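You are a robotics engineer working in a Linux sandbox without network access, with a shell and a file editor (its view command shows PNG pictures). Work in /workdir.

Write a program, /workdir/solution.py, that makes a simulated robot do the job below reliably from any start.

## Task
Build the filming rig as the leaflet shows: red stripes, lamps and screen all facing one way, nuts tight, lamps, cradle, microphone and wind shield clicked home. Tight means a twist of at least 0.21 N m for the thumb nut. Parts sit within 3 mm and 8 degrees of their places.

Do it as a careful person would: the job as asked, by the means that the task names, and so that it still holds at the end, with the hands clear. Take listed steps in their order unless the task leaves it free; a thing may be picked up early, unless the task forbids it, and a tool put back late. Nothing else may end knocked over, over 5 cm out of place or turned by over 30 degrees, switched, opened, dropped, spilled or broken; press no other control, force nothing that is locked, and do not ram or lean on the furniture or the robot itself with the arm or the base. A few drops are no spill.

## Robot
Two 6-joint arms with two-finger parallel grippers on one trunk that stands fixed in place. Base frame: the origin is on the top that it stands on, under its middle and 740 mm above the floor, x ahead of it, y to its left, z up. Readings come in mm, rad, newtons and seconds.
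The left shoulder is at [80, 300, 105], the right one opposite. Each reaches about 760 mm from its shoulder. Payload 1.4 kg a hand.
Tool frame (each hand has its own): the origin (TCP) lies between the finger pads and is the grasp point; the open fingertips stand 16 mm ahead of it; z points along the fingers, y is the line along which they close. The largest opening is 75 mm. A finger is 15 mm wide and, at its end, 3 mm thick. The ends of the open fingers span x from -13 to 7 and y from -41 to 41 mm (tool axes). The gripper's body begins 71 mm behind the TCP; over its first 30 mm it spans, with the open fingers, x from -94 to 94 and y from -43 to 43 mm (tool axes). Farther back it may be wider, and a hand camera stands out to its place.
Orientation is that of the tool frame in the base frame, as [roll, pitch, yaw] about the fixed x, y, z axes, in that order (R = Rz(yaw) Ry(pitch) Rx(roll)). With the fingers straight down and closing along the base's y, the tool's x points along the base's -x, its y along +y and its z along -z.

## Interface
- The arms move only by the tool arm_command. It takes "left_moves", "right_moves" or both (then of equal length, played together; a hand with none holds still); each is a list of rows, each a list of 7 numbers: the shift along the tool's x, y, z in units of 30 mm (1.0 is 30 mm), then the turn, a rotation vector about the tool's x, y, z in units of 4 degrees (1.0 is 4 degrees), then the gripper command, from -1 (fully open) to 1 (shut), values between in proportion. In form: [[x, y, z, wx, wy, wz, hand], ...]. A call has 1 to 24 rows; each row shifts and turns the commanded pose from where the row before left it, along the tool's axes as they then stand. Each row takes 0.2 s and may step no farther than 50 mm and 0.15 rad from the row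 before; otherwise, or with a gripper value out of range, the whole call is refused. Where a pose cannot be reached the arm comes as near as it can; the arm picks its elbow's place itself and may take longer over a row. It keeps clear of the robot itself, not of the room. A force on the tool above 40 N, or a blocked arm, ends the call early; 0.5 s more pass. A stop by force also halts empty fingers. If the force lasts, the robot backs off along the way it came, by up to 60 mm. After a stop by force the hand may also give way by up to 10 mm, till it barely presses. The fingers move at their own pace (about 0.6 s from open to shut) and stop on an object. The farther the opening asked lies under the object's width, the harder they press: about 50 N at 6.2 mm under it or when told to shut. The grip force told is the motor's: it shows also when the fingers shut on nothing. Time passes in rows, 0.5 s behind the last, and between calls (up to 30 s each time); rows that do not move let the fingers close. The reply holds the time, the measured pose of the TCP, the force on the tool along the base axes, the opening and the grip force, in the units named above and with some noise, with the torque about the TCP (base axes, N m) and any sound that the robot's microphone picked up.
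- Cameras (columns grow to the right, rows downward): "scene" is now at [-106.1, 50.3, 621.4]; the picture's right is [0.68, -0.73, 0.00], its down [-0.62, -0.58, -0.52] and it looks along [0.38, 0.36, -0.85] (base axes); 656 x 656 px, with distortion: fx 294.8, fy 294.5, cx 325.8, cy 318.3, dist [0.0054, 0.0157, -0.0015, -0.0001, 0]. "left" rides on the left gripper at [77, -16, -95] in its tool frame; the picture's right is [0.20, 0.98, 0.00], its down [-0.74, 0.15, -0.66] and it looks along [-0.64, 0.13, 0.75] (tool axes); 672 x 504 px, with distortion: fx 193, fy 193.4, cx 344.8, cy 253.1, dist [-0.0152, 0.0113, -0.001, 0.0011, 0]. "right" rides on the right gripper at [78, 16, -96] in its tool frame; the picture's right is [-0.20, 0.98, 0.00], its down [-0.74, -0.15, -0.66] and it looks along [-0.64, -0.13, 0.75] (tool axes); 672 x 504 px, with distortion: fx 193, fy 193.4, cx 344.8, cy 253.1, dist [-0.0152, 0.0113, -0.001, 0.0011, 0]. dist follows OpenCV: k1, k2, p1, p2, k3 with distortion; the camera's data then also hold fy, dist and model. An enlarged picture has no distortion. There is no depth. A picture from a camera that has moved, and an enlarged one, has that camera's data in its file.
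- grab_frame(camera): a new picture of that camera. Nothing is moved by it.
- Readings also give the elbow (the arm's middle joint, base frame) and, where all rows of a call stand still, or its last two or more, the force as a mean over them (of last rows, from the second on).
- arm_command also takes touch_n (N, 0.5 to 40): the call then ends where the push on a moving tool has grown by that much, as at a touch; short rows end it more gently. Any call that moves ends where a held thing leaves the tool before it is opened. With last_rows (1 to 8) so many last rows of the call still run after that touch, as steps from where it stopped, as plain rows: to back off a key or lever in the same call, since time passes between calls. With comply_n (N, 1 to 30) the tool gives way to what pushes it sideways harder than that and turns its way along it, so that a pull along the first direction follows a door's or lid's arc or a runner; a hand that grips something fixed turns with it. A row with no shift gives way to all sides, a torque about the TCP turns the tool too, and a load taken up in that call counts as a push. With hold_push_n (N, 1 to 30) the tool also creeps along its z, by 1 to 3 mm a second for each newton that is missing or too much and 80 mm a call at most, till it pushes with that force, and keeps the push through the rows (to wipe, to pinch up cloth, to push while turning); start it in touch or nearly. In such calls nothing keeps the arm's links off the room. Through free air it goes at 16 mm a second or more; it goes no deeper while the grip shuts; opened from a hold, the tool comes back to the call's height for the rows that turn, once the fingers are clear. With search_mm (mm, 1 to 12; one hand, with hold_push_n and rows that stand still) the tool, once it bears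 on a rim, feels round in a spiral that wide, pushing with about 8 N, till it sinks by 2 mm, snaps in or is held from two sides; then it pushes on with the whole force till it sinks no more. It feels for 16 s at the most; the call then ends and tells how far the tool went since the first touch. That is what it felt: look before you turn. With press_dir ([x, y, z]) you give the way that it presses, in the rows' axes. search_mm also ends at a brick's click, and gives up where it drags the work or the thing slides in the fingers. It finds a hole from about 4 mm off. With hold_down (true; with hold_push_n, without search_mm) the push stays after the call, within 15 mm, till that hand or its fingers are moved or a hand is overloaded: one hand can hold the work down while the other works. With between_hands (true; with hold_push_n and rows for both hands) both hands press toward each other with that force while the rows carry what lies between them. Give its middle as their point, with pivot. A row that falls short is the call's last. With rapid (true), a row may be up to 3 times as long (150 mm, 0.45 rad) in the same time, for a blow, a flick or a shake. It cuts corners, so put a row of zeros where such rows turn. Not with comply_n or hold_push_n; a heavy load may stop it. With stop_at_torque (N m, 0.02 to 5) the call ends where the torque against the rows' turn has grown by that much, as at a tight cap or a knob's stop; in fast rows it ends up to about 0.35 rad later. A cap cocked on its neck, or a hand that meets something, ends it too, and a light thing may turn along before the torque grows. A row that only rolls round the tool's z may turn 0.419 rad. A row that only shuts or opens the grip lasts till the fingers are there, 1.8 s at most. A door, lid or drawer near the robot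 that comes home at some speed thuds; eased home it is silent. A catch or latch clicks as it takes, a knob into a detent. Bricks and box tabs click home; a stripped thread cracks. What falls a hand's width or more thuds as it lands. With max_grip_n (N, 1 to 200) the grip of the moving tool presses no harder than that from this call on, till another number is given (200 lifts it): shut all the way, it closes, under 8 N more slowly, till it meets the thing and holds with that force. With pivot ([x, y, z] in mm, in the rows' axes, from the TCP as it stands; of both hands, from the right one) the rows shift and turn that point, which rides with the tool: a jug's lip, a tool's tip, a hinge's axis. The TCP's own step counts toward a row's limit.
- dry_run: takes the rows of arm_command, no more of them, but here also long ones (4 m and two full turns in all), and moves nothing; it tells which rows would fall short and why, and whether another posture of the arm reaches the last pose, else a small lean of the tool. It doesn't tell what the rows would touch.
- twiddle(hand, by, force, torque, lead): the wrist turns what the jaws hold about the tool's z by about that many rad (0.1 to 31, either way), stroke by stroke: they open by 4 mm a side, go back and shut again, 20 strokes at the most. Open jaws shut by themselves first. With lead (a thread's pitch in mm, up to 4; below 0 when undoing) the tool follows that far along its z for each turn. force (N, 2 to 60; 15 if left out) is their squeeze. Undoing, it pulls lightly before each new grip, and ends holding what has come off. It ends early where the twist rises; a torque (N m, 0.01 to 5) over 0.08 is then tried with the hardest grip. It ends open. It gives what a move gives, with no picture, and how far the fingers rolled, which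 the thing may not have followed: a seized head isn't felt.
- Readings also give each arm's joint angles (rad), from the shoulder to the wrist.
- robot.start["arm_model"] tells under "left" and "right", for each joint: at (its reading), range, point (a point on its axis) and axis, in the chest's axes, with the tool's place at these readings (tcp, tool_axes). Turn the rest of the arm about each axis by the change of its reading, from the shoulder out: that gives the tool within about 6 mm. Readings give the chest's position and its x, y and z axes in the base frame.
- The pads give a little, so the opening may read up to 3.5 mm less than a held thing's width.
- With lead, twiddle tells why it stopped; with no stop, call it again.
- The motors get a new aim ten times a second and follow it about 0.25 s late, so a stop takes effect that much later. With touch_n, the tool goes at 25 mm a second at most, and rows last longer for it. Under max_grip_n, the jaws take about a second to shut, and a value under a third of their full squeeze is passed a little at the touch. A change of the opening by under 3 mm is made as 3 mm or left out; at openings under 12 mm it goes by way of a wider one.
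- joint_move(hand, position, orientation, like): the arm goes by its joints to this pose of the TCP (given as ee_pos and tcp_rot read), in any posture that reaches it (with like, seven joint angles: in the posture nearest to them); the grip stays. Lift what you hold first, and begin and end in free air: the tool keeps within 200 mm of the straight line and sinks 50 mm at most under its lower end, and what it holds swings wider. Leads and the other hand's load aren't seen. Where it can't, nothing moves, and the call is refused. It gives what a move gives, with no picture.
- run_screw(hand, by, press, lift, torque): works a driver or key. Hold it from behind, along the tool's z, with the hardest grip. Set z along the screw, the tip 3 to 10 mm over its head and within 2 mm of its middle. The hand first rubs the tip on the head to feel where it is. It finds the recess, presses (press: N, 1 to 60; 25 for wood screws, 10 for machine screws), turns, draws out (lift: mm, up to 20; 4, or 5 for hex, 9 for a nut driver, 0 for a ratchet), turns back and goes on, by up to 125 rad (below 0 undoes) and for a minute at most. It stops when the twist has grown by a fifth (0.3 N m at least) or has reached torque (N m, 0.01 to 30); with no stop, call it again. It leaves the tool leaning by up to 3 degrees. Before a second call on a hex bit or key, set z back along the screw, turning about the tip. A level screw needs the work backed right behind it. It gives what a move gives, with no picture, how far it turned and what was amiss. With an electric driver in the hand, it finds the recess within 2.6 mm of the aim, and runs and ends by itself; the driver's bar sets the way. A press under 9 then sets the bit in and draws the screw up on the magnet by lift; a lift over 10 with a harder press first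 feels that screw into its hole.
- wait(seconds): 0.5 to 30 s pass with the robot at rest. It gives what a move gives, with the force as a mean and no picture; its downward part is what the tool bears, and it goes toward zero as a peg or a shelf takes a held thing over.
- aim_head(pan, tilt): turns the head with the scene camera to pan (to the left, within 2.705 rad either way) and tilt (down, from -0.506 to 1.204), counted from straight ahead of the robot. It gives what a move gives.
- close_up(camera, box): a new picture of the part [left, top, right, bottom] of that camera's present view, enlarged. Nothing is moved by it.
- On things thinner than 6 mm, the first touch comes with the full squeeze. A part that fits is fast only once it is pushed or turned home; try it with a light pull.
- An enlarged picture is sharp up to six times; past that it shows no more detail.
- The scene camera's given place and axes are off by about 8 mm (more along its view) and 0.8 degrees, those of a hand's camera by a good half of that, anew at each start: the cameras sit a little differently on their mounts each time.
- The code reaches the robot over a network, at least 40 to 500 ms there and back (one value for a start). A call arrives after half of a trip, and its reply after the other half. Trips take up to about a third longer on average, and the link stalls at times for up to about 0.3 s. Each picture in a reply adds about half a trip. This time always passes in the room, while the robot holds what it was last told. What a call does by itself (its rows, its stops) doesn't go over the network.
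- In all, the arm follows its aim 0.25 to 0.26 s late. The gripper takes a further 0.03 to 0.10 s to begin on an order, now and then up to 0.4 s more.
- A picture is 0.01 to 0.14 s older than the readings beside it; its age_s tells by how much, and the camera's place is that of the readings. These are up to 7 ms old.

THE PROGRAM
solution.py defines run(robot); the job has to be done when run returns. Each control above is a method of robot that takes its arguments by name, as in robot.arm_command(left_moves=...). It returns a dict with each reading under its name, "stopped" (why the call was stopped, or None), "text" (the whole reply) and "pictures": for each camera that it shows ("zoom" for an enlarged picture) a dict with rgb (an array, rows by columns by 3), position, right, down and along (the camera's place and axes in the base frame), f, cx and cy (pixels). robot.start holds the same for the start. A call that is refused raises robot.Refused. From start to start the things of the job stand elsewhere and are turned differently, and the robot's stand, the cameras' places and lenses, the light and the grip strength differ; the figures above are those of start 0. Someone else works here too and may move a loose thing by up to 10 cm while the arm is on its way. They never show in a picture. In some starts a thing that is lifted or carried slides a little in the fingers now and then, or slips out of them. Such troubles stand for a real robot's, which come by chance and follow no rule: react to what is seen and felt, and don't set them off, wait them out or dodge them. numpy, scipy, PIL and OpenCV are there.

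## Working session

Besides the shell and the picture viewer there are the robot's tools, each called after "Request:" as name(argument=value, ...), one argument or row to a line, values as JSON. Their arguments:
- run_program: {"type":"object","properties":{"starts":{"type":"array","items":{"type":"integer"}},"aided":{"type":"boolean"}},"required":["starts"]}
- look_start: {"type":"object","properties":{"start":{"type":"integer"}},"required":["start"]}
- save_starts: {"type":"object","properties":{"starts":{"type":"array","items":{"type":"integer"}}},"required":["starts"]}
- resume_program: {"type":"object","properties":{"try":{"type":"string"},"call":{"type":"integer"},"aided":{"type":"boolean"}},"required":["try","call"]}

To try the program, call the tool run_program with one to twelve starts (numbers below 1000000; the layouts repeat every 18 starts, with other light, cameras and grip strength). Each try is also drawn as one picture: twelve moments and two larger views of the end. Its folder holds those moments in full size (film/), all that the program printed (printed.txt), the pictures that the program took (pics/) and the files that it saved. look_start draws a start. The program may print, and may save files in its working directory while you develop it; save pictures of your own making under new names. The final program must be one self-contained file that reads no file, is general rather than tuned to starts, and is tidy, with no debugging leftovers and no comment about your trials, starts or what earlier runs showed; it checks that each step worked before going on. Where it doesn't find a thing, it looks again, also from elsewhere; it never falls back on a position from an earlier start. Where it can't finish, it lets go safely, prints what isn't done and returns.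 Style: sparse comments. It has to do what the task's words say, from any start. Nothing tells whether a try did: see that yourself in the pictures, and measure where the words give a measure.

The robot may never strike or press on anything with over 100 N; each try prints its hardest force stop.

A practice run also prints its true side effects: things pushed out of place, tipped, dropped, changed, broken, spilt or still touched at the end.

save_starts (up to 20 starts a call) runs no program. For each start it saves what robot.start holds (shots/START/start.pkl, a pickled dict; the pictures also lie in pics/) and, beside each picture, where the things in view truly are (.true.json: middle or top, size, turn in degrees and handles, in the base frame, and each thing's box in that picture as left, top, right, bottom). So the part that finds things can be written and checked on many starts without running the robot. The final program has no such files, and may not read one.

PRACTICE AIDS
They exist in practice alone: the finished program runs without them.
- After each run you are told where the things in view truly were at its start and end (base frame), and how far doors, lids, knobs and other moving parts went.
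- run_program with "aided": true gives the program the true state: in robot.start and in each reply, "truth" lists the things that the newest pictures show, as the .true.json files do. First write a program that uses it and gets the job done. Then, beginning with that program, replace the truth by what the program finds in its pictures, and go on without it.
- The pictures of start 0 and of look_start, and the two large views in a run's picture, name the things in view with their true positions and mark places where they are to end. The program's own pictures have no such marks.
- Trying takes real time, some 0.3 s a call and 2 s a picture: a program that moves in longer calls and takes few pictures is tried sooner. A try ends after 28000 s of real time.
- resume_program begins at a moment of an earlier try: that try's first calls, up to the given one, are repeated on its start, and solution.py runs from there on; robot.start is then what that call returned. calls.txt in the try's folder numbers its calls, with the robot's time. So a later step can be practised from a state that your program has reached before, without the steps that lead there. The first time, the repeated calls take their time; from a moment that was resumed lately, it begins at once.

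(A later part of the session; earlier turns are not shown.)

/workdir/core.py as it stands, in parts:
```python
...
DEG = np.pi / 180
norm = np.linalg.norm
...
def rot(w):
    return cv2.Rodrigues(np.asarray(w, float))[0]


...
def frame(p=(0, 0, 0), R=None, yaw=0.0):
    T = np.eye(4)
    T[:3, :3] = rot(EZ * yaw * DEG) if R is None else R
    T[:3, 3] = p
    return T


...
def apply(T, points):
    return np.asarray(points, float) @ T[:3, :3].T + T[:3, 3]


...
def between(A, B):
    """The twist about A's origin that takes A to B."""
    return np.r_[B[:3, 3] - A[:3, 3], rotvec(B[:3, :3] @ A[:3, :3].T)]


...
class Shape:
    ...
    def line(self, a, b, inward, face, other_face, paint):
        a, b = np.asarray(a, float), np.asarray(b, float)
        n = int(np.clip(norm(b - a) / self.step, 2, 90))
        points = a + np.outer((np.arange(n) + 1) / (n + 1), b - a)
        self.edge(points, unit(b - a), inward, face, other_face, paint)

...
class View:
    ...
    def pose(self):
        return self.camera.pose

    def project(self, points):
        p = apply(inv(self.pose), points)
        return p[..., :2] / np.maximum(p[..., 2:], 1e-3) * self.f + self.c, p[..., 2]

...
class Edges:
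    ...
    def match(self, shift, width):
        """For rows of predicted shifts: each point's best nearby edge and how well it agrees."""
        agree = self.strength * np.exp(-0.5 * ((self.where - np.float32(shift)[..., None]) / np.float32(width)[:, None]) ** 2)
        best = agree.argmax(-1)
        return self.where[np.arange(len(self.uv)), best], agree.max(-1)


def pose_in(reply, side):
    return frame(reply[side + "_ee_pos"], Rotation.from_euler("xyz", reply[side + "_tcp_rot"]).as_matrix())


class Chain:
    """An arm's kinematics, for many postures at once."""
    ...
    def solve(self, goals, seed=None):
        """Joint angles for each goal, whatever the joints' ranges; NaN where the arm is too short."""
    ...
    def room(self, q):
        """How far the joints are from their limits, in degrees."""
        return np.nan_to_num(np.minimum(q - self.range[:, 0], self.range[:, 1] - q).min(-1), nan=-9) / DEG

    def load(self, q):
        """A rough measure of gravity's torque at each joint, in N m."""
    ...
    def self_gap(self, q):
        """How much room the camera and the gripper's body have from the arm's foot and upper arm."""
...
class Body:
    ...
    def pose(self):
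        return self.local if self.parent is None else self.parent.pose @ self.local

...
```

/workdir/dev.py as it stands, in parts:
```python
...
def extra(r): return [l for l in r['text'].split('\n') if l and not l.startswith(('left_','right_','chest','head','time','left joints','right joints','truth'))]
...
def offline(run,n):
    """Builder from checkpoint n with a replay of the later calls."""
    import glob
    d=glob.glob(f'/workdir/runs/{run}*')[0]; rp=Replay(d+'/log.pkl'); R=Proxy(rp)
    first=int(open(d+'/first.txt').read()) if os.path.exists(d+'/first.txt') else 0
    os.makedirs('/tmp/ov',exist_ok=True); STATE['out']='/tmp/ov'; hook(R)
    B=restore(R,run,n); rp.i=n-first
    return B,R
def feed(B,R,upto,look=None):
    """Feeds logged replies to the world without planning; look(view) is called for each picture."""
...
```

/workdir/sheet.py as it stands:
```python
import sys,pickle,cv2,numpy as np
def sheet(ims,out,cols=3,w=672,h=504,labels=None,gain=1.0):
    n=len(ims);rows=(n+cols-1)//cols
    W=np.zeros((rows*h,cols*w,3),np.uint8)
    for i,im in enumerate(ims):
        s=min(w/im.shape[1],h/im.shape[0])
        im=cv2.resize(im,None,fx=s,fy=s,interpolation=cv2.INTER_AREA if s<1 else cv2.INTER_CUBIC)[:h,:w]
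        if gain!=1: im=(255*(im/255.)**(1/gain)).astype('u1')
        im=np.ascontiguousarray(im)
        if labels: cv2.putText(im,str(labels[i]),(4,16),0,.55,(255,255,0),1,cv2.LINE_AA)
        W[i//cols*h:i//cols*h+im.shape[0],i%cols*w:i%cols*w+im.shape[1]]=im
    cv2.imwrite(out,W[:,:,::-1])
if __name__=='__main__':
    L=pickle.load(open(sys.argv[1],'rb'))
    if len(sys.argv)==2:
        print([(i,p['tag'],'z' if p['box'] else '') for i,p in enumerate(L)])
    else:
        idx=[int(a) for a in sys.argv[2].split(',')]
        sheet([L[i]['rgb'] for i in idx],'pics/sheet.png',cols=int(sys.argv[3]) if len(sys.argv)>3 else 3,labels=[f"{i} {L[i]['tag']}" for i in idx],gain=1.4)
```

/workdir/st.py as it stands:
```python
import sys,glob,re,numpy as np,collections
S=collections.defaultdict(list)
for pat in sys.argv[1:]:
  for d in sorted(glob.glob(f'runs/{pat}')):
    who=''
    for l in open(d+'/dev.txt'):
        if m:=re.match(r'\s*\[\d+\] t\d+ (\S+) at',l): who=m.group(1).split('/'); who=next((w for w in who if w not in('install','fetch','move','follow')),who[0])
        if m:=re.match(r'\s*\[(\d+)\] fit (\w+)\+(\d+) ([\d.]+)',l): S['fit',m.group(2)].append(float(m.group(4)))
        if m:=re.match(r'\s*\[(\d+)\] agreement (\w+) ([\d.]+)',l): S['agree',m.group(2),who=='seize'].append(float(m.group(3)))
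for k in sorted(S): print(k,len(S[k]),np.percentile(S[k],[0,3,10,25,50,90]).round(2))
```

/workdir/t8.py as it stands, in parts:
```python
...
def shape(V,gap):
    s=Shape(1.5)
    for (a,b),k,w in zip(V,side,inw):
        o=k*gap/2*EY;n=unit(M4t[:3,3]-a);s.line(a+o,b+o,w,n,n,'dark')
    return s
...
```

```bash
cd /workdir && grep -n "== \|fetch/pick/travel\|fit tray" runs/023_start0/dev.txt | tail -42 | cut -c1-120; cat viz.py | head -40
```

```text
651:   [516] fit tray+2 0.73 moved [-0.8  0.4  0.6] 0.2deg 0.3s
682:== [539] t=974 8 cradle done
683:  [540] t982 fetch/pick/travel at [166. 154. 113.] F [ 1. -0.  2.] gap 70.0 0.1
685:   [541] fit tray+6 0.81 moved [-1.2 -0.8  0.8] 0.2deg 0.3s
688:   [543] fit tray+6 0.79 moved [-0.3  0.   0.2] 0.1deg 0.3s
691:   [545] fit tray+6 0.84 moved [ 0.3  0.1 -0.2] 0.1deg 0.3s
698:   [550] fit tray+1 0.01 moved [ 0.  0. -0.] 0.0deg 0.1s
724:== [568] t=1019 9 lamp done
725:  [569] t1023 fetch/pick/travel at [219. 528. 214.] F [0. 0. 1.] gap 69.4 0.1
726:  [571] t1030 fetch/pick/travel at [150.  56. 112.] F [ 1. -2.  1.] gap 69.4 0.1
728:   [572] fit tray+5 0.84 moved [-0.3 -0.5  0.3] 0.1deg 0.4s
730:   [574] fit tray+5 0.80 moved [0.8 0.5 0.8] 0.1deg 0.3s
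732:   [576] fit tray+5 0.80 moved [-0.1 -0.8  0. ] 0.2deg 0.3s
760:== [595] t=1060 10 lamp done
761:  [596] t1066 fetch/pick/travel at [208.  48.  90.] F [ 1. -0.  1.] gap 51.7 0.1
763:   [597] fit tray+4 0.76 moved [ 0.3  0.2 -0.2] 0.0deg 0.2s
765:   [599] fit tray+4 0.74 moved [0.4 0.5 0.1] 0.1deg 0.2s
767:   [601] fit tray+4 0.74 moved [ 0.5 -0.5 -0.1] 0.1deg 0.2s
798:== [625] t=1108 11 battery done
799:  [626] t1117 fetch/pick/travel at [223. 142. 179.] F [1. 0. 1.] gap 51.9 0.1
800:  [627] t1118 fetch/pick/travel at [222. 142.  89.] F [ 0. -0.  1.] gap 51.9 0.1
802:   [628] fit tray+3 0.79 moved [ 0.7  0.3 -0.2] 0.1deg 0.2s
804:   [630] fit tray+3 0.84 moved [0.5 0.5 0.3] 0.1deg 0.2s
806:   [632] fit tray+3 0.86 moved [-0.1 -0.3  0.2] 0.1deg 0.1s
833:== [651] t=1148 12 battery done
834:  [652] t1154 fetch/pick/travel at [255.  41.  96.] F [-0. -0.  1.] gap 61.0 0.1
836:   [653] fit tray+2 0.77 moved [-0.2 -0.5  0.3] 0.1deg 0.2s
838:   [655] fit tray+2 0.81 moved [-0.3 -1.1  0.3] 0.9deg 0.2s
840:   [657] fit tray+2 0.82 moved [0.4 0.  0. ] 0.3deg 0.1s
870:== [680] t=1189 13 filter done
871:  [681] t1196 fetch/pick/travel at [272. 136. 187.] F [0. 0. 1.] gap 61.9 0.0
872:  [682] t1198 fetch/pick/travel at [270. 136.  97.] F [-0.  0.  1.] gap 61.9 0.1
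874:   [683] fit tray+1 0.84 moved [-0.5  1.  -0.2] 0.4deg 0.2s
876:   [685] fit tray+1 0.93 moved [-0.  -0.   0.4] 0.1deg 0.1s
878:   [687] fit tray+1 0.85 moved [0.1 0.  0.2] 0.1deg 0.1s
905:== [706] t=1226 14 filter done
906:  [708] t1238 fetch/pick/travel at [174. 748. 152.] F [-1. -1. -0.] gap 23.9 0.0
907:  [709] t1240 fetch/pick/travel at [175. 749.  99.] F [-0.  2.  1.] gap 23.9 0.0
908:   [710] fit tray+1 0.95 moved [-2.2  0.2 -0.3] 0.3deg 0.1s
910:   [712] fit tray+1 0.93 moved [ 0.1 -0.   0.2] 0.1deg 0.1s
912:   [714] fit tray+1 0.92 moved [ 0.1 -0.5  0.3] 0.0deg 0.1s
940:== [735] t=1274 15 phone done
from old.core0 import *
from sheet import sheet
import pickle
np.set_printoptions(precision=2,suppress=True,linewidth=170)
def draw(view,bodies,blockers=(),s=1,crop=None,col=(0,255,0),gain=1.4):
    im=(255*np.clip(view.rgb*0.8,0,1)**(1/gain)).astype('u1')
    if s!=1: im=cv2.resize(im,None,fx=s,fy=s,interpolation=cv2.INTER_CUBIC)
    if bodies:
        e=Edges(view,bodies,blockers,most=5000)
        if len(e.uv):
            e.measure(np.full(len(e.uv),4.)); ag=e.match(np.zeros(len(e.uv)),np.maximum(1.0,0.4*view.f[0]/e.depth))[1]
            for (u,v),a in zip((e.uv+.5)*s-.5,ag):
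                cv2.circle(im,(int(u*16),int(v*16)),12,col if a>.3 else (255,0,255),-1,cv2.LINE_AA,4)
    if crop is not None:
        x0,y0,x1,y1=[int(c*s) for c in crop]; im=im[max(0,y0):y1,max(0,x0):x1]
    return im
def rect(view,T,ur,vr,s=4,grid=10,gain=1.5):
    """rectify on the xy plane of T; image right=+x of T, up=+y"""
    u,v=np.meshgrid(np.arange(ur[0],ur[1],1/s),np.arange(vr[1],vr[0],-1/s))
    uv,d=view.project(apply(T,np.stack([u,v,0*u],-1)))
    im=cv2.remap(view.rgb,uv.astype('f4'),None,cv2.INTER_CUBIC)
    im=(255*np.clip(im*0.8,0,1)**(1/gain)).astype('u1')
    ov=im.copy()
    for x in np.arange(np.ceil(ur[0]/grid)*grid,ur[1],grid):
        c=int(round((x-ur[0])*s)); cv2.line(ov,(c,0),(c,im.shape[0]),(0,255,255),1); cv2.putText(im,'%g'%x,(c+1,im.shape[0]-3),0,.35,(255,0,0),1)
    for y in np.arange(np.ceil(vr[0]/grid)*grid,vr[1],grid):
        c=int(round((vr[1]-y)*s)); cv2.line(ov,(0,c),(im.shape[1],c),(0,255,255),1); cv2.putText(im,'%g'%y,(1,c-1),0,.35,(255,0,0),1)
    return cv2.addWeighted(im,.8,ov,.2,0)
def truth_pose(t): return frame([t['centre'][0],t['centre'][1],t['foot_top_z'][0]],yaw=t['yaw']-90)
def read_pose(r): return frame(r['left_ee_pos'],Rotation.from_euler('xyz',r['left_tcp_rot']).as_matrix())
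```

```bash
cd /workdir && cat > t18.py <<'E'
from dev import *
from sheet import sheet
import io,contextlib
def rect(view,T,ur,vr,s=5,grid=10,gain=1.5):
    u,v=np.meshgrid(np.arange(ur[0],ur[1],1/s),np.arange(vr[1],vr[0],-1/s))
    uv,d=view.project(apply(T,np.stack([u,v,0*u],-1)))
    im=cv2.remap(view.rgb,uv.astype('f4'),None,cv2.INTER_CUBIC)
    im=(255*np.clip(im*0.8,0,1)**(1/gain)).astype('u1'); ov=im.copy()
    for x in np.arange(np.ceil(ur[0]/grid)*grid,ur[1],grid):
        c=int(round((x-ur[0])*s)); cv2.line(ov,(c,0),(c,im.shape[0]),(0,255,255),1); cv2.putText(im,'%g'%x,(c+1,im.shape[0]-3),0,.4,(255,0,0),1)
    for y in np.arange(np.ceil(vr[0]/grid)*grid,vr[1],grid):
        c=int(round((vr[1]-y)*s)); cv2.line(ov,(0,c),(im.shape[1],c),(0,255,255),1); cv2.putText(im,'%g'%y,(1,c-1),0,.4,(255,0,0),1)
    return cv2.addWeighted(im,.8,ov,.2,0)
ims=[]
with contextlib.redirect_stdout(io.StringIO()):
  for run,ck,n,k in (('023_start0',680,683,0),('023_start0',706,710,1),('023_start2',715,725,1)):
    B,R=offline(run,ck); feed(B,R,n)
    ims.append(rect(B.view,B.trays[k].pose@frame((0,0,19.9)),(-90,90),(-100,100),s=4))
sheet(ims,'pics/sheet.png',cols=3)
E
python3 t18.py
```

```text
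(no output)
```

View /workdir/pics/sheet.png

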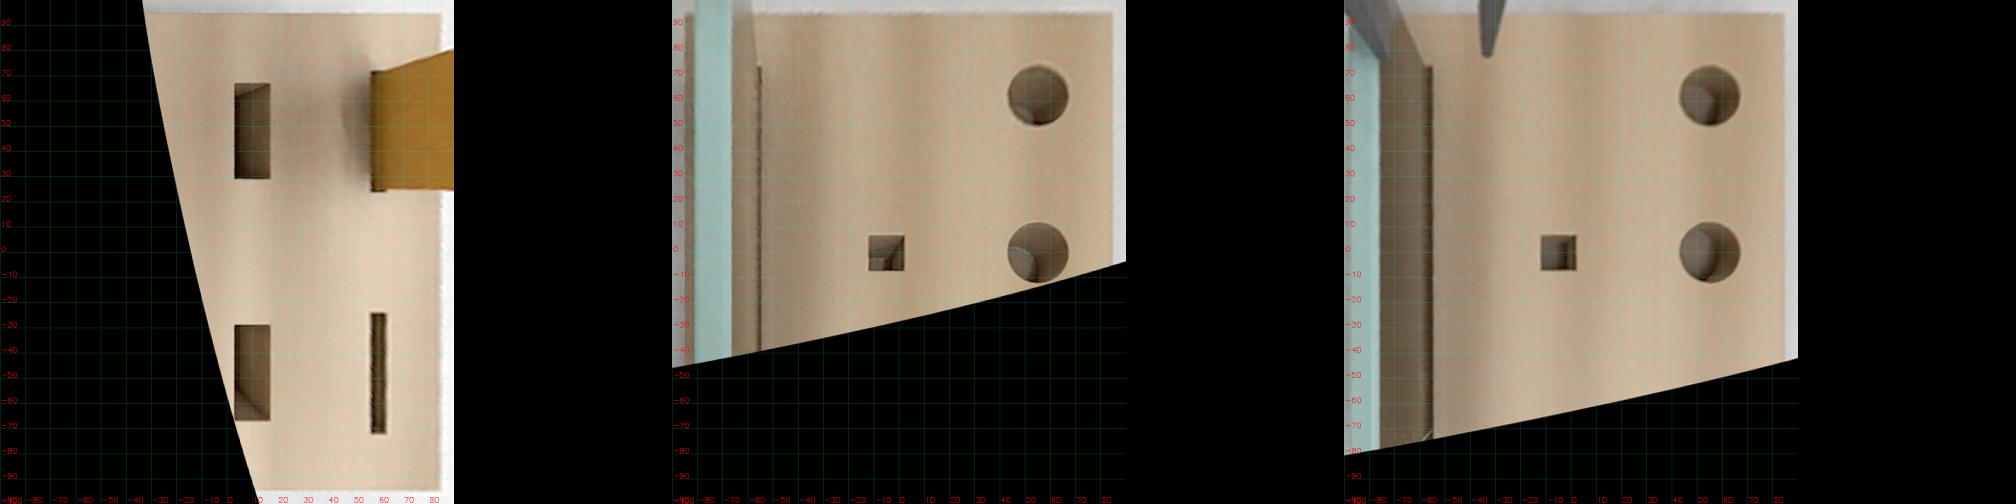

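```bash
cd /workdir && cat > knock.py <<'E'
import sys,glob,pickle,numpy as np,re,os
for d in sorted(glob.glob(f'runs/{sys.argv[1]}*')):
    if not os.path.exists(d+'/log.pkl'): continue
    s,log=pickle.load(open(d+'/log.pkl','rb')); print(d[5:]); seen={}
    first=int(open(d+'/first.txt').read()) if os.path.exists(d+'/first.txt') else 0
    steps=[(int(m.group(1)),m.group(2)) for l in open(d+'/dev.txt') if (m:=re.match(r'== \[(\d+)\] t=\d+ (?:\d+ )?(\w+)',l))]
    out=[]
    for n,(k,kw,r) in enumerate(log,first+1):
        cur=next((w for c,w in steps if c>=n),'?')
        for t in r.get('truth') or []:
            c=np.array(t['centre']); L=seen.setdefault(t['name'],[])
            two=any(w in t['name'] for w in('lamp','batt','filter','tube','nut')) and 'tray' not in t['name']
            if cur!='?' and cur!='survey' and cur in t['name'] and not(cur=='phone' and 'cradle' in t['name']): seen[t['name']]=[]; continue
            j=min(range(len(L)),key=lambda j:np.linalg.norm(L[j][0]-c),default=None)
            if j is None or two and len(L)<2 and np.linalg.norm(L[j][0]-c)>25: L.append((c,t['yaw'],n)); continue
            dy=abs((t['yaw']-L[j][1]+90)%180-90)
            if np.linalg.norm(L[j][0]-c)>1.8 or dy>1.5 and not any(w in t['name'] for w in('tube','micro','shield','nut')):
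                out.append(f"  {L[j][2]}-{n} {cur}: {t['name']} {(c-L[j][0]).astype(int).tolist()} {dy:.0f}"); L[j]=(c,t['yaw'],n)
            else: L[j]=(L[j][0],L[j][1],n)
    print('\n'.join(out[:int(sys.argv[2]) if len(sys.argv)>2 else 10]))
E
python3 knock.py 023 8
```

```text
023_start0

023_start1

023_start11

023_start2
  723-724 ?: smartphone [-4, 0, -1] 0
  729-730 ?: smartphone [-20, -3, 0] 7
  743-744 ?: smartphone [-2, -1, 1] 1
  747-748 ?: smartphone [-13, -6, -1] 5
  821-822 ?: smartphone [-2, 0, 1] 1
023_start4

023_start7
  85-86 ?: wind shield [1, 0, 2] 4
  86-87 ?: wind shield [0, 0, -2] 0
023_start8
  510-511 ?: video lamp [2, 0, 10] 0
  512-513 ?: video lamp [18, 241, 88] 28
  517-518 ?: video lamp [0, 0, 0] 2
  518-519 ?: video lamp [3, 1, 1] 1
  519-520 ?: video lamp [1, -1, 33] 1
  520-521 ?: video lamp [-9, -2, -33] 0
  522-523 ?: video lamp [3, -1, 0] 0
  526-527 ?: video lamp [7, 0, -1] 1
```

```bash
cd /workdir && cat > t19.py <<'E'
from dev import *
import glob,re
for d in sorted(glob.glob('runs/023*')):
    if not os.path.exists(d+'/log.pkl'): continue
    s,log=pickle.load(open(d+'/log.pkl','rb')); ch=Chain(s,'left'); aim=pose_in(s,'left'); q=ch.at
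    tag={int(m.group(1)):m.group(2) for l in open(d+'/dev.txt') if (m:=re.match(r'\s*\[(\d+)\] t\d+ (\S+) at',l))}
    rows=[]
    for n,(k,kw,r) in enumerate(log,1):
        if k=='joint_move': aim=pose_in(r,'left')
        if 'left_moves' not in kw: continue
        for m in kw['left_moves']: prev=aim; aim=aim@frame(np.array(m[:3])*30,rot(np.array(m[3:6])*4*DEG))
        T=pose_in(r,'left'); q0=q; q=ch.solve(T,np.array(r['left_joint angles'])[ch.JOINTS])[0]
        if r['stopped']: aim=T; continue
        if tag.get(n,'').endswith('travel'):
            qa=ch.solve(aim,q)[0]; qp=ch.solve(prev,q)[0]
            rows.append(np.r_[between(aim,T)[:3],(q-qa)/DEG,ch.load(q),np.sign(qa-qp),r['left_grasp_force']>3])
    X=np.array(rows); X=X[np.isfinite(X).all(1)]
    print(d[5:],len(X),'dz pct',np.percentile(X[:,2],[0,10,50,90,100]).round(1),'lat max',np.abs(X[:,:2]).max().round(1))
    for j in (1,2,3,4):
        A=np.c_[np.ones(len(X)),X[:,9+j],X[:,15+j]]; c,*_=np.linalg.lstsq(A,X[:,3+j],rcond=None)
        print('    J',j+1,'lag',X[:,3+j].mean().round(2),X[:,3+j].std().round(2),'load',X[:,9+j].mean().round(2),X[:,9+j].std().round(2),'coef',c.round(2),'res',(X[:,3+j]-A@c).std().round(2))
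E
python3 t19.py
```

```text
023_start0 52 dz pct [-8.4 -2.4  0.5  2.1  5. ] lat max 4.2
    J 2 lag 0.08 0.62 load 5.11 3.33 coef [ 0.62 -0.11 -0.22] res 0.35
    J 3 lag -0.02 0.81 load 5.16 0.3 coef [ 0.22 -0.04 -0.43] res 0.69
    J 4 lag 0.24 0.7 load 0.46 0.28 coef [-0.24  0.93 -0.27] res 0.59
    J 5 lag -0.01 0.54 load -0.05 0.13 coef [ 0.12  2.2  -0.17] res 0.41
023_start1 50 dz pct [-14.7  -2.8  -0.6   1.6   2.7] lat max 4.6
    J 2 lag 0.02 0.56 load 4.87 3.24 coef [ 0.5  -0.1  -0.12] res 0.41
    J 3 lag 0.24 0.81 load 5.19 0.25 coef [ 2.38 -0.4  -0.33] res 0.73
    J 4 lag -0.07 0.59 load 0.54 0.25 coef [-0.21  0.23 -0.09] res 0.58
    J 5 lag 0.05 0.37 load -0.04 0.08 coef [ 0.14  1.9  -0.07] res 0.32
023_start11 54 dz pct [-9.4 -2.3 -0.3  1.7  3.1] lat max 15.2
    J 2 lag 0.46 0.9 load 4.86 3.18 coef [ 1.22 -0.15 -0.2 ] res 0.64
    J 3 lag -0.05 0.88 load 5.25 0.38 coef [ 3.27 -0.63 -0.26] res 0.8
    J 4 lag -0.51 0.72 load 0.56 0.31 coef [-0.3  -0.44 -0.19] res 0.68
    J 5 lag -0.11 0.59 load -0.01 0.09 coef [-0.04  2.86 -0.19] res 0.48
023_start2 60 dz pct [-20.9 -16.   -1.    5.7  17.1] lat max 13.0
    J 2 lag -0.05 0.5 load 6.2 3.1 coef [-0.12  0.02 -0.28] res 0.42
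    J 3 lag 0.81 1.99 load 5.25 0.23 coef [ 8.86 -1.54 -0.26] res 1.94
    J 4 lag -0.64 1.12 load 0.48 0.23 coef [-1.18  1.13 -0.3 ] res 1.03
    J 5 lag -0.63 1.01 load -0.01 0.06 coef [-0.69 -5.88 -0.22] res 0.95
023_start4 36 dz pct [-6.8 -3.2 -0.2  2.1  3. ] lat max 5.6
    J 2 lag -0.17 0.35 load 5.18 3.31 coef [-0.04 -0.02 -0.21] res 0.24
    J 3 lag 0.32 0.55 load 5.1 0.21 coef [-0.1   0.09 -0.27] res 0.48
    J 4 lag -0.09 0.52 load 0.38 0.26 coef [-0.43  0.87 -0.22] res 0.42
    J 5 lag -0.03 0.32 load -0.04 0.07 coef [-0.07 -1.16 -0.19] res 0.26
023_start7 17 dz pct [-3.  -2.9 -0.9  1.1  2.2] lat max 1.7
    J 2 lag 0.01 0.31 load 7.29 3.07 coef [-0.23  0.02 -0.23] res 0.23
    J 3 lag 0.21 0.44 load 5.12 0.06 coef [-0.04  0.04 -0.11] res 0.43
    J 4 lag -0.15 0.35 load 0.32 0.14 coef [-0.18  0.49 -0.3 ] res 0.19
    J 5 lag 0.01 0.13 load 0.01 0.02 coef [-0.01  0.53 -0.02] res 0.13
023_start8 35 dz pct [-4.6 -1.3  0.3  2.3  7.4] lat max 4.7
    J 2 lag -0.1 0.43 load 5.94 3.36 coef [ 0.13 -0.04 -0.17] res 0.34
    J 3 lag 0.12 0.68 load 5.17 0.15 coef [-2.85  0.59 -0.29] res 0.61
    J 4 lag 0.02 0.4 load 0.43 0.21 coef [ 0.09 -0.26 -0.22] res 0.33
    J 5 lag 0.11 0.21 load -0.01 0.03 coef [ 0.14  4.55 -0.02] res 0.17
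```

```bash
cd /workdir && cat > t19.py <<'E'
from dev import *
import glob,re
for d in sorted(glob.glob('runs/023*')):
    if not os.path.exists(d+'/log.pkl'): continue
    s,log=pickle.load(open(d+'/log.pkl','rb')); ch=Chain(s,'left'); aim=pose_in(s,'left'); q=ch.at
    tag={int(m.group(1)):m.group(2) for l in open(d+'/dev.txt') if (m:=re.match(r'\s*\[(\d+)\] t\d+ (\S+) at',l))}
    print(d); c=0
    for n,(k,kw,r) in enumerate(log,1):
        if k=='joint_move': aim=pose_in(r,'left')
        if 'left_moves' not in kw: continue
        for m in kw['left_moves']: prev=aim; aim=aim@frame(np.array(m[:3])*30,rot(np.array(m[3:6])*4*DEG))
        T=pose_in(r,'left'); q0=q; q=ch.solve(T,np.array(r['left_joint angles'])[ch.JOINTS])[0]
        if r['stopped']: aim=T; continue
        e=between(aim,T)
        if tag.get(n,'').endswith('travel') and norm(e[:3])>6.5 and c<7:
            qa=ch.solve(aim,q)[0]; c+=1
            print(' ',n,tag[n][-22:],len(kw['left_moves']),e[:3].round(),(e[3:]/DEG).round(1),'lag',((q-qa)/DEG).round(1),'room',ch.room(qa).round(),'q',(q/DEG).round(),extra(r))
E
python3 t19.py
```

```text
runs/023_start0
  720 install/set_in/travel 23 [-0. -1. -8.] [-1.1  3.1  0. ] lag [ 1.   1.4 -0.4  2.6  1.   0.5] room 3.0 q [-26. -17.  65.  88. 127.  54.] []
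runs/023_start1
  685 install/set_in/travel 2 [  1.  -1. -15.] [-1.4  3.2  0.1] lag [1.1 0.6 0.8 2.1 1.2 0.1] room 27.0 q [-29. -27.  78.  63. 122.  54.] []
runs/023_start11
  612 install/set_in/travel 23 [ 7.  1. -1.] [-0.3  0.   1.1] lag [ 0.8  1.6 -0.7 -0.3  0.   2. ] room 8.0 q [-35. -22. 114.  79. 102.  57.] ['stops so far: 1, the hardest at 40 N']
  628 fetch/pick/travel 3 [ 7.  2. -1.] [-0.3  0.1  1.1] lag [ 0.8  1.6 -0.5 -0.3  0.4  2. ] room 4.0 q [-35. -25. 104.  83. 102.  59.] ['stops so far: 1, the hardest at 40 N']
  629 fetch/pick/travel 24 [13.  2.  0.] [ 0.2 -0.5  1.4] lag [-3.3  1.6 -0.8 -1.   0.1 -1.9] room 21.0 q [ 46. -26. 127.  65.  94.  21.] ['stops so far: 1, the hardest at 40 N']
  640 install/set_in/travel 4 [13.  2. -2.] [ 0.3 -0.2  1.2] lag [-3.   1.7 -0.5 -1.2 -0.1 -1.8] room 17.0 q [ 43. -23. 120.  70.  93.  19.] ['stops so far: 1, the hardest at 40 N']
  660 fetch/pick/travel 4 [14.  0.  0.] [0.1 0.2 0.9] lag [-3.9  0.8 -0.6 -0.7 -0.9 -2.8] room 21.0 q [ 73. -17. 117.  66. 102.  46.] ['stops so far: 1, the hardest at 40 N']
  661 fetch/pick/travel 2 [14.  1.  0.] [0.2 0.2 0.9] lag [-3.9  0.8 -0.6 -0.5 -0.9 -2.9] room 26.0 q [ 73. -17. 121.  62. 102.  46.] ['stops so far: 1, the hardest at 40 N']
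  672 install/set_in/travel 14 [11.  3. -0.] [0.1 0.1 1.1] lag [-1.8  2.1 -0.8 -1.3 -0.1 -0.7] room 10.0 q [ 12. -32. 116.  77.  94.  14.] ['stops so far: 1, the hardest at 40 N']
runs/023_start2
  474 fetch/pick/travel 13 [-5. -5. -4.] [-0.9  0.2  1.3] lag [-0.4 -0.7  1.6 -0.3  0.2  0.9] room 31.0 q [-74.   2. 105.  57.  69. -63.] []
  503 fetch/pick/travel 21 [ 6. -2.  3.] [-0.8  0.3  0.8] lag [-1.3 -0.  -0.6 -0.2 -0.5 -0.4] room 21.0 q [ 77.   5. 100.  67.  99.  79.] []
  514 install/set_in/travel 4 [ 7. -3.  1.] [-0.2 -0.2  0.9] lag [-1.   0.8 -1.1  0.1  0.1 -0.2] room 14.0 q [ 75.   7.  91.  74. 100.  78.] []
  537 fetch/pick/travel 14 [ 9. -4.  6.] [-0.7  0.3  1.2] lag [-1.2  0.7 -2.4  1.  -0.4 -0. ] room 14.0 q [79. 27. 70. 75. 99. 81.] []
  564 fetch/pick/travel 17 [ 8. -1.  5.] [-0.6  0.3  1.1] lag [-1.2  0.3 -1.5  0.7 -0.5 -0.1] room 21.0 q [ 74.  28.  75.  67. 109.  77.] []
  575 install/set_in/travel 5 [10. -2. -2.] [-0.  0.  1.] lag [-1.2  1.3 -1.4  0.1 -0.1 -0.2] room 11.0 q [ 74.  24.  60.  77. 110.  77.] []
  595 fetch/pick/travel 8 [ 9. -2.  6.] [-1.   0.   1.1] lag [-1.4  0.3 -1.6  0.4 -0.4 -0.2] room 29.0 q [ 69.   9.  96.  59.  87. -17.] []
runs/023_start4
  184 install/set_in/travel 14 [ 0.  3. -7.] [0.8 0.6 0.1] lag [ 0.2  0.2  1.3 -1.4  1.   0.4] room 2.0 q [-33. -22. 118.  85.  90.  59.] []
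  329 fetch/pick/travel 22 [-1. -6. -3.] [-1.   0.3 -0.1] lag [ 0.3 -0.2  1.   0.1 -0.5  0.1] room 12.0 q [-41.  43.  64.  76.  90. -96.] []
runs/023_start7
runs/023_start8
  327 g_near/set_down/travel 11 [-5. -0. -5.] [-0.4  1.   0.5] lag [-0.2  0.3  0.4  0.3  0.4  0.1] room 51.0 q [-39.  18. 101.  37.  87.  -9.] []
  521 install/set_in/travel 3 [2. 1. 7.] [-0.1 -1.3 -0.2] lag [-0.3 -0.4 -1.5  0.5  0.1 -0.6] room 10.0 q [ 14. -32. 115.  79.  92.  13.] ['stops so far: 1, the hardest at 40 N']
```

```bash
cd /workdir && awk '/== .*5 bar done/{c++} c>=1' runs/023_start11/dev.txt | grep -n "" | sed -n '1,400p' | grep -v "fit base\|twist" | cut -c1-175 | grep -B34 -A12 "Trying the nut again: the fingers" | cut -d: -f2- | sed 's/stopped in row.*//' | head -60
```

```text
  [248] t398 screw_down/leave_nut/grip at [198. 329. 130.] F [ 2. -2.  1.] gap 42.0 0.0
  [249] t403 regrip/swing/follow at [196. 332. 128.] F [ 0. -1.  0.] gap 42.0 0.1
  [251] t404 regrip/move/follow at [197. 332. 128.] F [-1. -1. -1.] gap 42.0 0.0
  [252] t406 screw_down/regrip/grip at [199. 332. 128.] F [1. 1. 0.] gap 27.9 56.6
  [253] t411 screw_down/swing/follow at [201. 324. 128.] F [ 1. -1.  0.] gap 27.9 56.6 OFF [-1.7 -1.4  5.7] [-1.8 -1.6 29.5]
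  [254] t412 screw_down/leave_nut/grip at [197. 329. 128.] F [ 0. -0.  0.] gap 42.0 0.1
  [255] t417 regrip/swing/follow at [196. 333. 127.] F [2. 0. 2.] gap 42.0 0.0
  [257] t418 regrip/move/follow at [197. 332. 127.] F [0. 0. 0.] gap 42.0 0.1
  [258] t419 screw_down/regrip/grip at [199. 332. 127.] F [3. 0. 0.] gap 27.9 56.5
  [259] t424 screw_down/swing/follow at [200. 324. 127.] F [5. 0. 3.] gap 27.9 56.7 OFF [-1.4 -0.7  5.3] [   1.2   -2.4 -121. ]
  [260] t425 screw_down/leave_nut/grip at [199. 328. 128.] F [ 2. -0.  2.] gap 42.0 0.0
  [261] t430 regrip/swing/follow at [196. 333. 127.] F [1. 1. 1.] gap 42.0 0.0
  [263] t432 regrip/move/follow at [196. 332. 127.] F [ 1. -1. -1.] gap 42.0 0.1
  [264] t433 screw_down/regrip/grip at [199. 332. 127.] F [ 2.  0. -0.] gap 27.9 57.1
  [265] t438 screw_down/swing/follow at [200. 325. 126.] F [ 4. -4.  1.] gap 27.9 56.3 OFF [-1.  -0.4  4.8] [-3.2 -0.9 89.2]
  [266] t439 screw_down/leave_nut/grip at [199. 329. 127.] F [ 1. -1.  0.] gap 42.0 0.1
  [267] t444 regrip/swing/follow at [196. 332. 126.] F [0. 0. 1.] gap 42.0 0.1
  [269] t446 regrip/move/follow at [195. 332. 125.] F [ 1. -1. -0.] gap 42.0 0.1
  [270] t447 screw_down/regrip/grip at [199. 332. 126.] F [-0. -0.  0.] gap 28.1 56.9
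  [271] t452 screw_down/swing/follow at [201. 324. 125.] F [ 3. -2.  2.] gap 27.9 56.7 OFF [-1.5 -1.   3.7] [ -0.4  -3.6 -60.4]
  [272] t453 screw_down/leave_nut/grip at [197. 331. 126.] F [1. 0. 1.] gap 42.0 0.1
  [273] t458 regrip/swing/follow at [194. 333. 125.] F [1. 0. 1.] gap 42.0 0.0
  [275] t460 regrip/move/follow at [194. 333. 125.] F [ 1. -1.  0.] gap 42.0 0.1
  [276] t461 screw_down/regrip/grip at [198. 333. 125.] F [ 1.  1. -0.] gap 28.1 57.3
  [277] t466 screw_down/swing/follow at [201. 323. 125.] F [ 0. -0.  1.] gap 27.9 57.2 OFF [-2.2 -0.4  3.7] [ -4.5   1.5 150.4]
  [278] t467 screw_down/leave_nut/grip at [197. 331. 126.] F [1. 0. 1.] gap 42.0 0.1
  [279] t472 regrip/swing/follow at [194. 334. 124.] F [ 1. -1.  1.] gap 42.0 0.1
  [281] t473 regrip/move/follow at [194. 333. 125.] F [-1. -0. -1.] gap 42.0 0.0
  [282] t475 screw_down/regrip/grip at [198. 333. 125.] F [-0. -0. -1.] gap 28.1 56.9
  [283] t480 screw_down/swing/follow at [201. 323. 124.] F [ 3. -2.  3.] gap 27.9 57.0 OFF [-2.8 -0.5  3.2] [-2.3 -3.   1.2]
  [284] t481 screw_down/leave_nut/grip at [198. 330. 126.] F [1. 1. 1.] gap 42.0 0.0
  [285] t486 regrip/swing/follow at [194. 333. 124.] F [-1. -1.  0.] gap 42.0 0.0
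  [287] t487 regrip/move/follow at [194. 333. 124.] F [0. 0. 0.] gap 42.0 0.1
  [288] t489 screw_down/regrip/grip at [199. 336. 124.] F [2. 2. 1.] gap 26.7 57.0
Trying the nut again: the fingers missed the nut
  [289] t490 install/recover/grip at [196. 335. 123.] F [ 1.  0. -0.] gap 36.5 0.1
  [290] t492 back_off/move/follow at [190. 340. 157.] F [-1. -1. -0.] gap 36.5 0.1
   [291] STOP 
  [291] t493 regrip/swing/follow at [191. 335. 139.] F [1. 1. 3.] gap 36.5 0.1 stops so far: 1, the hardest at 40 N 
Trying the nut again: 
  [292] t494 install/recover/grip at [191. 336. 139.] F [0. 0. 0.] gap 44.5 0.1 stops so far: 1, the hardest at 40 N
  [293] t496 back_off/move/follow at [190. 337. 176.] F [ 0. -0. -1.] gap 44.5 0.2 stops so far: 1, the hardest at 40 N
  [294] t497 regrip/swing/follow at [197. 329. 129.] F [-2. -0. -1.] gap 44.5 0.0 stops so far: 1, the hardest at 40 N
  [296] t499 screw_down/regrip/grip at [199. 329. 129.] F [-1.  2.  1.] gap 28.8 57.2 stops so far: 1, the hardest at 40 N
  [297] t504 screw_down/swing/follow at [200. 326. 128.] F [ 3. -1.  4.] gap 28.8 57.5 OFF [-1.3 -2.4  1.9] [   0.2   -0.8 -140.6] stops so far: 1, the hardest at 40 N
  [298] t505 screw_down/leave_nut/grip at [200. 326. 127.] F [ 0. -1. -0.] gap 41.8 0.1 stops so far: 1, the hardest at 40 N
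  [299] t510 regrip/swing/follow at [199. 330. 125.] F [2. 0. 1.] gap 41.8 0.1 stops so far: 1, the hardest at 40 N
```

```bash
cd /workdir && cat > t19.py <<'E'
from dev import *
import glob,re
for d in sorted(glob.glob('runs/023*')):
    if not os.path.exists(d+'/log.pkl'): continue
    s,log=pickle.load(open(d+'/log.pkl','rb')); ch=Chain(s,'left'); aim=pose_in(s,'left'); q=ch.at
    tag={int(m.group(1)):m.group(2) for l in open(d+'/dev.txt') if (m:=re.match(r'\s*\[(\d+)\] t\d+ (\S+) at',l))}
    out=[]
    for n,(k,kw,r) in enumerate(log,1):
        if k=='joint_move': aim=pose_in(r,'left'); out.append('J')
        if 'left_moves' not in kw: continue
        for m in kw['left_moves']: prev=aim; aim=aim@frame(np.array(m[:3])*30,rot(np.array(m[3:6])*4*DEG))
        T=pose_in(r,'left')
        if r['stopped']: aim=T; out.append('S'); continue
        e=between(aim,T)
        if tag.get(n,'').startswith('regrip/swing'):
            qa=ch.solve(aim,np.array(r['left_joint angles'])[ch.JOINTS])[0]
            out.append('%d,%d,%d'%tuple(e[:3].round()))
            if len(out)==3: out.append('(room %.1f gap %.0f)'%(ch.room(qa),ch.self_gap(qa)))
        if 'fetch' in tag.get(n,'') and out and out[-1]!='|': out.append('|')
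    print(d[5:],' '.join(out))
E
python3 t19.py
```

```text
023_start0 4,-1,1 4,-2,0 5,-1,-1 (room 2.8 gap 53) 4,-2,0 4,-2,0 4,-2,0 4,-3,0 5,-3,-1 3,-4,0 4,-3,-1 3,-5,0 3,-4,-1 4,-6,-1 3,-5,-1 3,-6,-1 S 3,-2,0 | -2,-1,-3 0,1,-1 -1,0,-2 -1,1,-2 -1,0,-2 -1,1,-2 -1,1,-2 -2,0,-3 -1,1,-2 -3,2,-2 -2,3,-3 -3,2,-3 -3,2,-2 -4,1,-2 S 1,1,0 |
023_start1 2,-1,0 2,0,0 3,0,1 (room 6.2 gap 53) 3,0,-1 3,0,1 2,1,-1 2,0,-1 2,1,-1 2,1,-1 2,1,-2 2,1,-1 1,1,-1 2,0,-2 0,3,-2 1,2,-2 S -2,0,-2 | 1,1,0 0,0,-1 0,1,0 0,1,1 1,2,1 1,2,1 1,2,1 0,1,1 0,1,1 0,1,1 0,1,1 0,2,1 -2,2,2 -1,2,1 0,3,1 S -1,-2,0 |
023_start11 -1,3,-1 -1,3,-1 -1,3,-1 (room 5.0 gap 54) -3,3,-3 -3,4,-4 -3,4,-4 -3,4,-3 -4,4,-4 -4,5,-4 -5,5,-4 S -1,0,1 1,2,-2 1,2,-2 1,2,-3 1,2,-3 0,1,-4 S 0,0,-1 | 0,2,-1 0,1,-1 1,1,-2 2,1,-1 2,1,-1 2,2,-2 4,2,-1 3,2,-1 4,3,-1 5,2,-2 5,3,-1 5,2,-2 5,3,0 6,3,-1 5,2,-1 5,3,-1 5,2,-1 6,3,-1 |
023_start2 S | 0,1,2 (room 9.5 gap 65) 0,1,2 -1,0,2 0,0,2 0,0,2 0,0,1 0,0,2 0,0,2 0,1,2 -1,-1,2 0,0,2 0,0,2 0,-1,2 -1,0,2 -1,0,3 S -2,0,-1 | -1,1,-1 -1,0,-1 0,0,-1 1,-1,-1 0,0,-1 1,-1,-1 1,-1,-1 0,-1,-1 1,0,-1 1,-1,-1 1,-2,-1 1,-1,-1 1,-2,-1 2,-2,0 1,-2,-1 |
023_start4 3,-1,-3 3,-1,-3 3,-1,-2 (room 4.5 gap 54) 3,0,-3 3,0,-3 4,0,-3 3,0,-3 3,1,-3 4,1,-3 4,2,-4 3,2,-4 4,2,-3 4,3,-4 4,3,-3 7,6,-3 S -1,-2,-1 | 0,-1,-2 1,-1,-3 1,-2,-2 0,-1,-1 1,-1,-2 0,-1,-2 1,-1,-2 0,-1,-2 1,0,-1 1,0,-2 0,0,-2 1,0,-1 0,0,-1 0,1,-1 1,1,-2 S 0,-1,-1 | S |
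023_start7 S | S | S | S | S | S
023_start8 -1,-1,0 0,-1,0 0,0,0 (room 6.8 gap 52) 1,0,1 0,0,0 1,1,1 2,1,0 2,1,1 3,1,1 4,1,2 3,2,2 3,1,2 4,2,2 3,2,1 S 1,0,1 | -1,1,0 -1,2,0 -1,0,1 -1,0,1 -1,0,1 -1,2,1 -1,1,1 -1,1,1 -2,1,2 -1,1,1 -1,2,1 0,2,1 0,3,1 -1,1,1 -2,2,1 S -1,-1,-1 | S
```

```bash
cd /workdir && tail -12 runs/023_start3/dev.txt | cut -c1-220; tail -4 runs/023_start3/calls.txt | cut -c1-400; grep -n "Trying" -B6 runs/023_start7/dev.txt | head -24 | cut -c1-190; cat plan_t.py
```

```text
   [817] fit battery+0 0.84 moved [0.  0.1 0. ] 0.1deg 0.1s
  [818] t1228 line_up/move/follow at [180. 265. 222.] F [-1. -2. -2.] gap 10.8 58.4 OFF [ 0.5 -0.3 39.6] [ 1.8 -0.2 -0. ]
  [819] t1230 lower/move/follow at [180. 268. 215.] F [-0. -1. -0.] gap 10.8 58.9 OFF [ 0.1  1.8 31.6] [1.1 0.1 0.2]
  [820] t1231 lower/move/follow at [180. 270. 214.] F [1. 2. 2.] gap 10.8 59.6 OFF [-0.4  4.8 31.6] [2.1 0.2 0.1]
  [821] t1237 set_in/lower/follow at [181. 269. 214.] F [-0. -0.  0.] gap 10.8 59.4 OFF [ 0.   3.2 31.5] [1.5 0.4 0.1]
  [822] t1238 lower/move/follow at [180. 269. 214.] F [-1. -1.  1.] gap 10.8 58.9 OFF [-0.8  3.7 31.1] [1.4 0.3 0.2]
  [823] t1240 line_up/move/follow at [180. 265. 218.] F [ 0.  1. -2.] gap 10.8 59.3 OFF [-0.4 -1.2 34.9] [1.  0.4 0. ]
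    raise LinAlgError("SVD did not converge")
numpy.linalg.LinAlgError: SVD did not converge

calls 824 pics 169 real 2206
821 1237.0 s arm_command
822 1238.1 s arm_command
823 1239.5 s arm_command
824 1239.7 s close_up
99-  [72] t125 seize/move/follow at [410. 109.  30.] F [ 1. -1.  0.] gap 50.5 0.3
100-   [73] fit shield+0 0.91 moved [-0.3 -0.1  0.4] 0.1deg 0.0s
101-   [73] agreement shield 0.94
102-  [74] t126 settle/move/follow at [409. 108.  24.] F [-4.  2.  0.] gap 50.5 0.2
103-   [75] STOP stopped in row 1 (left hand): the held thing left the tool; the commanded pose is now the measured one
104-  [75] t128 pick/seize/grip at [409. 108.  23.] F [ 1.  1. -1.] gap 26.9 5.1 stopped in row 1 (left hand): the held thing left the tool; the commanded pose is now the measured one
105:Trying the shield again: stopped in row 1 (left hand): the held thing left the tool; the commanded pose is now the measured one
--
113-   [83] fit shield+0 0.91 moved [-0.2  0.7 -0.2] 0.1deg 0.0s
114-   [83] agreement shield 0.93
115-  [84] t137 settle/move/follow at [407. 108.  24.] F [-4.  2. -1.] gap 49.9 0.0
116-  [85] t138 settle/move/follow at [408. 108.  24.] F [-1.  1.  0.] gap 49.9 0.0
117-   [86] STOP stopped in row 1 (left hand): the held thing left the tool; the commanded pose is now the measured one
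118-  [86] t139 pick/seize/grip at [409. 108.  22.] F [-1.  0. -0.] gap 24.8 8.4 stopped in row 1 (left hand): the held thing left the tool; the commanded pose is now the measured one
119:Trying the shield again: stopped in row 1 (left hand): the held thing left the tool; the commanded pose is now the measured one
--
126-  [93] t147 seize/move/follow at [409. 109.  30.] F [1. 0. 1.] gap 49.7 0.0
127-   [94] fit shield+0 0.92 moved [-0.4  0.   0.3] 0.1deg 0.0s
128-   [94] agreement shield 0.94
129-  [95] t148 settle/move/follow at [408. 108.  24.] F [-0. -0.  0.] gap 49.7 0.1
130-   [96] STOP stopped in row 1 (left hand): the held thing left the tool; the commanded pose is now the measured one
131-  [96] t149 pick/seize/grip at [409. 108.  24.] F [1. 0. 1.] gap 24.8 8.9 stopped in row 1 (left hand): the held thing left the tool; the commanded pose is now the measured one
132:Trying the shield again: stopped in row 1 (left hand): the held thing left the tool; the commanded pose is now the measured one
--
import sys;sys.path.insert(0,'/workdir')
from dev import *
import json
def setup(n,off=None):
    d=pickle.load(open(f'/workdir/shots/{n}/start.pkl','rb'))
    class F:
        start=d
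    B=Builder(F);T={}
    for t in json.load(open(f'/workdir/shots/{n}/pics/000_scene.true.json'))['things']: T.setdefault(t['name'],[]).append(frame([*t['centre'][:2],0],yaw=t['yaw']-90))
    B.base.local=T['rig base'][0];B.bar.local=T['cross bar'][0];B.remote.local=T['shutter remote'][0]
    for b,t in zip(B.nuts,T['thumb nut']*2): b.local=t
    B.trays[1].local=T['phone cradle'][0]@frame([5,0,0]);a,b=T['battery pack'];B.trays[0].local=frame((a[:3,3]+b[:3,3])/2,a[:3,:3])@frame([-10,0,0])
    B.shield.local=frame((B.remote.local[:3,3]+B.base.local[:3,3]+[80,-130,0])/2)
    if off is not None: B.left.errors[0]=np.array(off)*DEG
    return B
hd=lambda T:round(np.arctan2(-T[0,1],T[1,1])/DEG)
def show(w,b,P,start,end):
    t=time.time(); g,turn=choose_grasp(w,b,P,start,end);G=g.pose
    Tp=end@frame(yaw=turn)@G;q=w.joints_for([start@G,Tp,shifted(Tp,EZ*(P.entry+3))])
    if VERB or w.side=='right' and b.kind!='phone' or b.kind in KINDS: print(f'  {w.side[0]} {b.kind:10s}',G[:3,3].round(),'drop',g.drop,'head',hd(start@G),hd(Tp),'tilt',round(np.arcsin(-G[2,0])/DEG),'room',w.chain.room(q).round(),'self',w.chain.self_gap(q).round(),'roll',(q[:2,5]/DEG).round(),f'{time.time()-t:.1f}s')
    return g
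VERB='-v' in sys.argv; KINDS=[a for a in sys.argv if a in PARTS]
if __name__=='__main__':
  for a in [x for x in sys.argv[1:] if ':' in x]:
    n,off=map(int,a.split(':'));B=setup(n,(0,0,0,off,0,0) if off<10 else np.random.default_rng(off+100*n).normal(size=6)*(2,1.5,1.5,2.5,2,2));w=B.left;print('start',a,B.base.local[:3,3])
    for s in B.steps():
        b=s.body
        try:
            try: show(w,b,s.part,b.pose,s.pose)
            except OutOfReach:
                if b.kind=='nut':
                    spot=B.free_spot(w,b); show(w,b,FAR_NUT,b.pose,spot); b.local=spot; show(w,b,s.part,b.pose,s.pose)
                elif b.kind=='phone':
                    g=show(B.right,b,PHONE_TAKEN,MEETING,s.pose); B.right.tool.local=MEETING@g.pose; show(w,b,PHONE_GIVEN,b.pose,MEETING)
                else: show(B.right,b,s.part,b.pose,s.pose)
        except Trouble as e: print('  FAIL',e)
        b.parent,b.local=s.parent,s.local
```

```bash
cd /workdir && cp -r src old/src_023 && cp core.py old/core_023.py && grep -h "seize/grip" runs/023_start*/dev.txt | sed 's/.*gap //' | cut -c1-10 | sort -n | awk '{printf "%s/%s ",$1,$2}' | cut -c1-1300; python3 - <<'E'
import pickle,numpy as np,sys
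sys.path.insert(0,'/workdir')
from core import *
d=pickle.load(open('shots/0/start.pkl','rb'))
for s in('left','right'): print(); print((Chain(d,s).range/DEG).round().tolist())
E
```

```text
0.0/44.5 0.0/44.9 0.0/45.0 0.0/45.1 0.0/45.4 0.0/45.9 8.2/51.2 8.2/56.6 8.2/60.1 8.3/49.6 10.8/59.4 11.1/59.6 19.0/49.8 19.1/51.0 19.1/53.7 19.1/56.9 19.2/59.0 19.2/59.9 20.2/58.6 20.2/59.0 20.3/53.9 20.3/54.1 20.4/57.0 20.4/57.3 20.4/59.6 20.5/51.3 20.5/59.0 20.6/50.1 20.6/53.8 20.6/59.1 20.6/60.2 20.8/56.7 20.8/59.5 20.8/60.5 20.8/60.8 20.9/50.0 20.9/50.9 20.9/51.4 21.0/50.3 21.0/59.4 24.3/7.8 24.8/7.6 24.8/8.4 24.8/8.9 26.0/7.0 26.4/4.5 26.4/4.9 26.5/4.4 26.5/5.6 26.7/5.2 26.7/5.4 26.9/4.9 26.9/5.1 27.6/3.0 27.8/54.0 27.8/58.5 27.8/58.8 27.9/58.9 27.9/59.0 28.0/59.7 28.0/59.7 28.1/49.4 28.1/49.9 28.1/50.0 28.1/51.3 28.1/54.0 28.1/54.1 28.1/57.0 28.1/57.4 28.2/51.4 29.0/50.3 29.0/58.7 29.0/59.0 29.2/50.7 29.2/56.4 29.2/59.4 29.2/59.9 29.3/53.4 34.9/57.0 34.9/57.2 35.0/50.2 35.0/51.3 35.0/59.9 35.1/50.2 35.1/58.4 35.1/58.8 35.2/60.6 35.7/54.0 35.7/56.7 35.8/50.2 35.8/60.1 35.9/51.0 35.9/58.7 35.9/59.3 44.7/59.5 44.8/59.5 44.8/59.7 44.9/50.1 44.9/50.2 44.9/51.0 44.9/56.8 44.9/59.2 45.1/56.5 53.4/54.2 53.4/54.4 53.5/50.1 53.5/56.8 53.5/57.3 53.5/58.5 53.5/59.1 53.5/59.1 53.5/59.2 53.6/50.0 53.6/50.5 53.6/50.8 53.6/59.4 53.6/60.2 58.8/59.1 

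[[-148.0, 173.0], [-88.0, 118.0], [2.0, 175.0], [-88.0, 88.0], [2.0, 178.0], [-118.0, 118.0]]

[[-148.0, 173.0], [-88.0, 118.0], [2.0, 175.0], [-88.0, 88.0], [2.0, 178.0], [-118.0, 118.0]]
```

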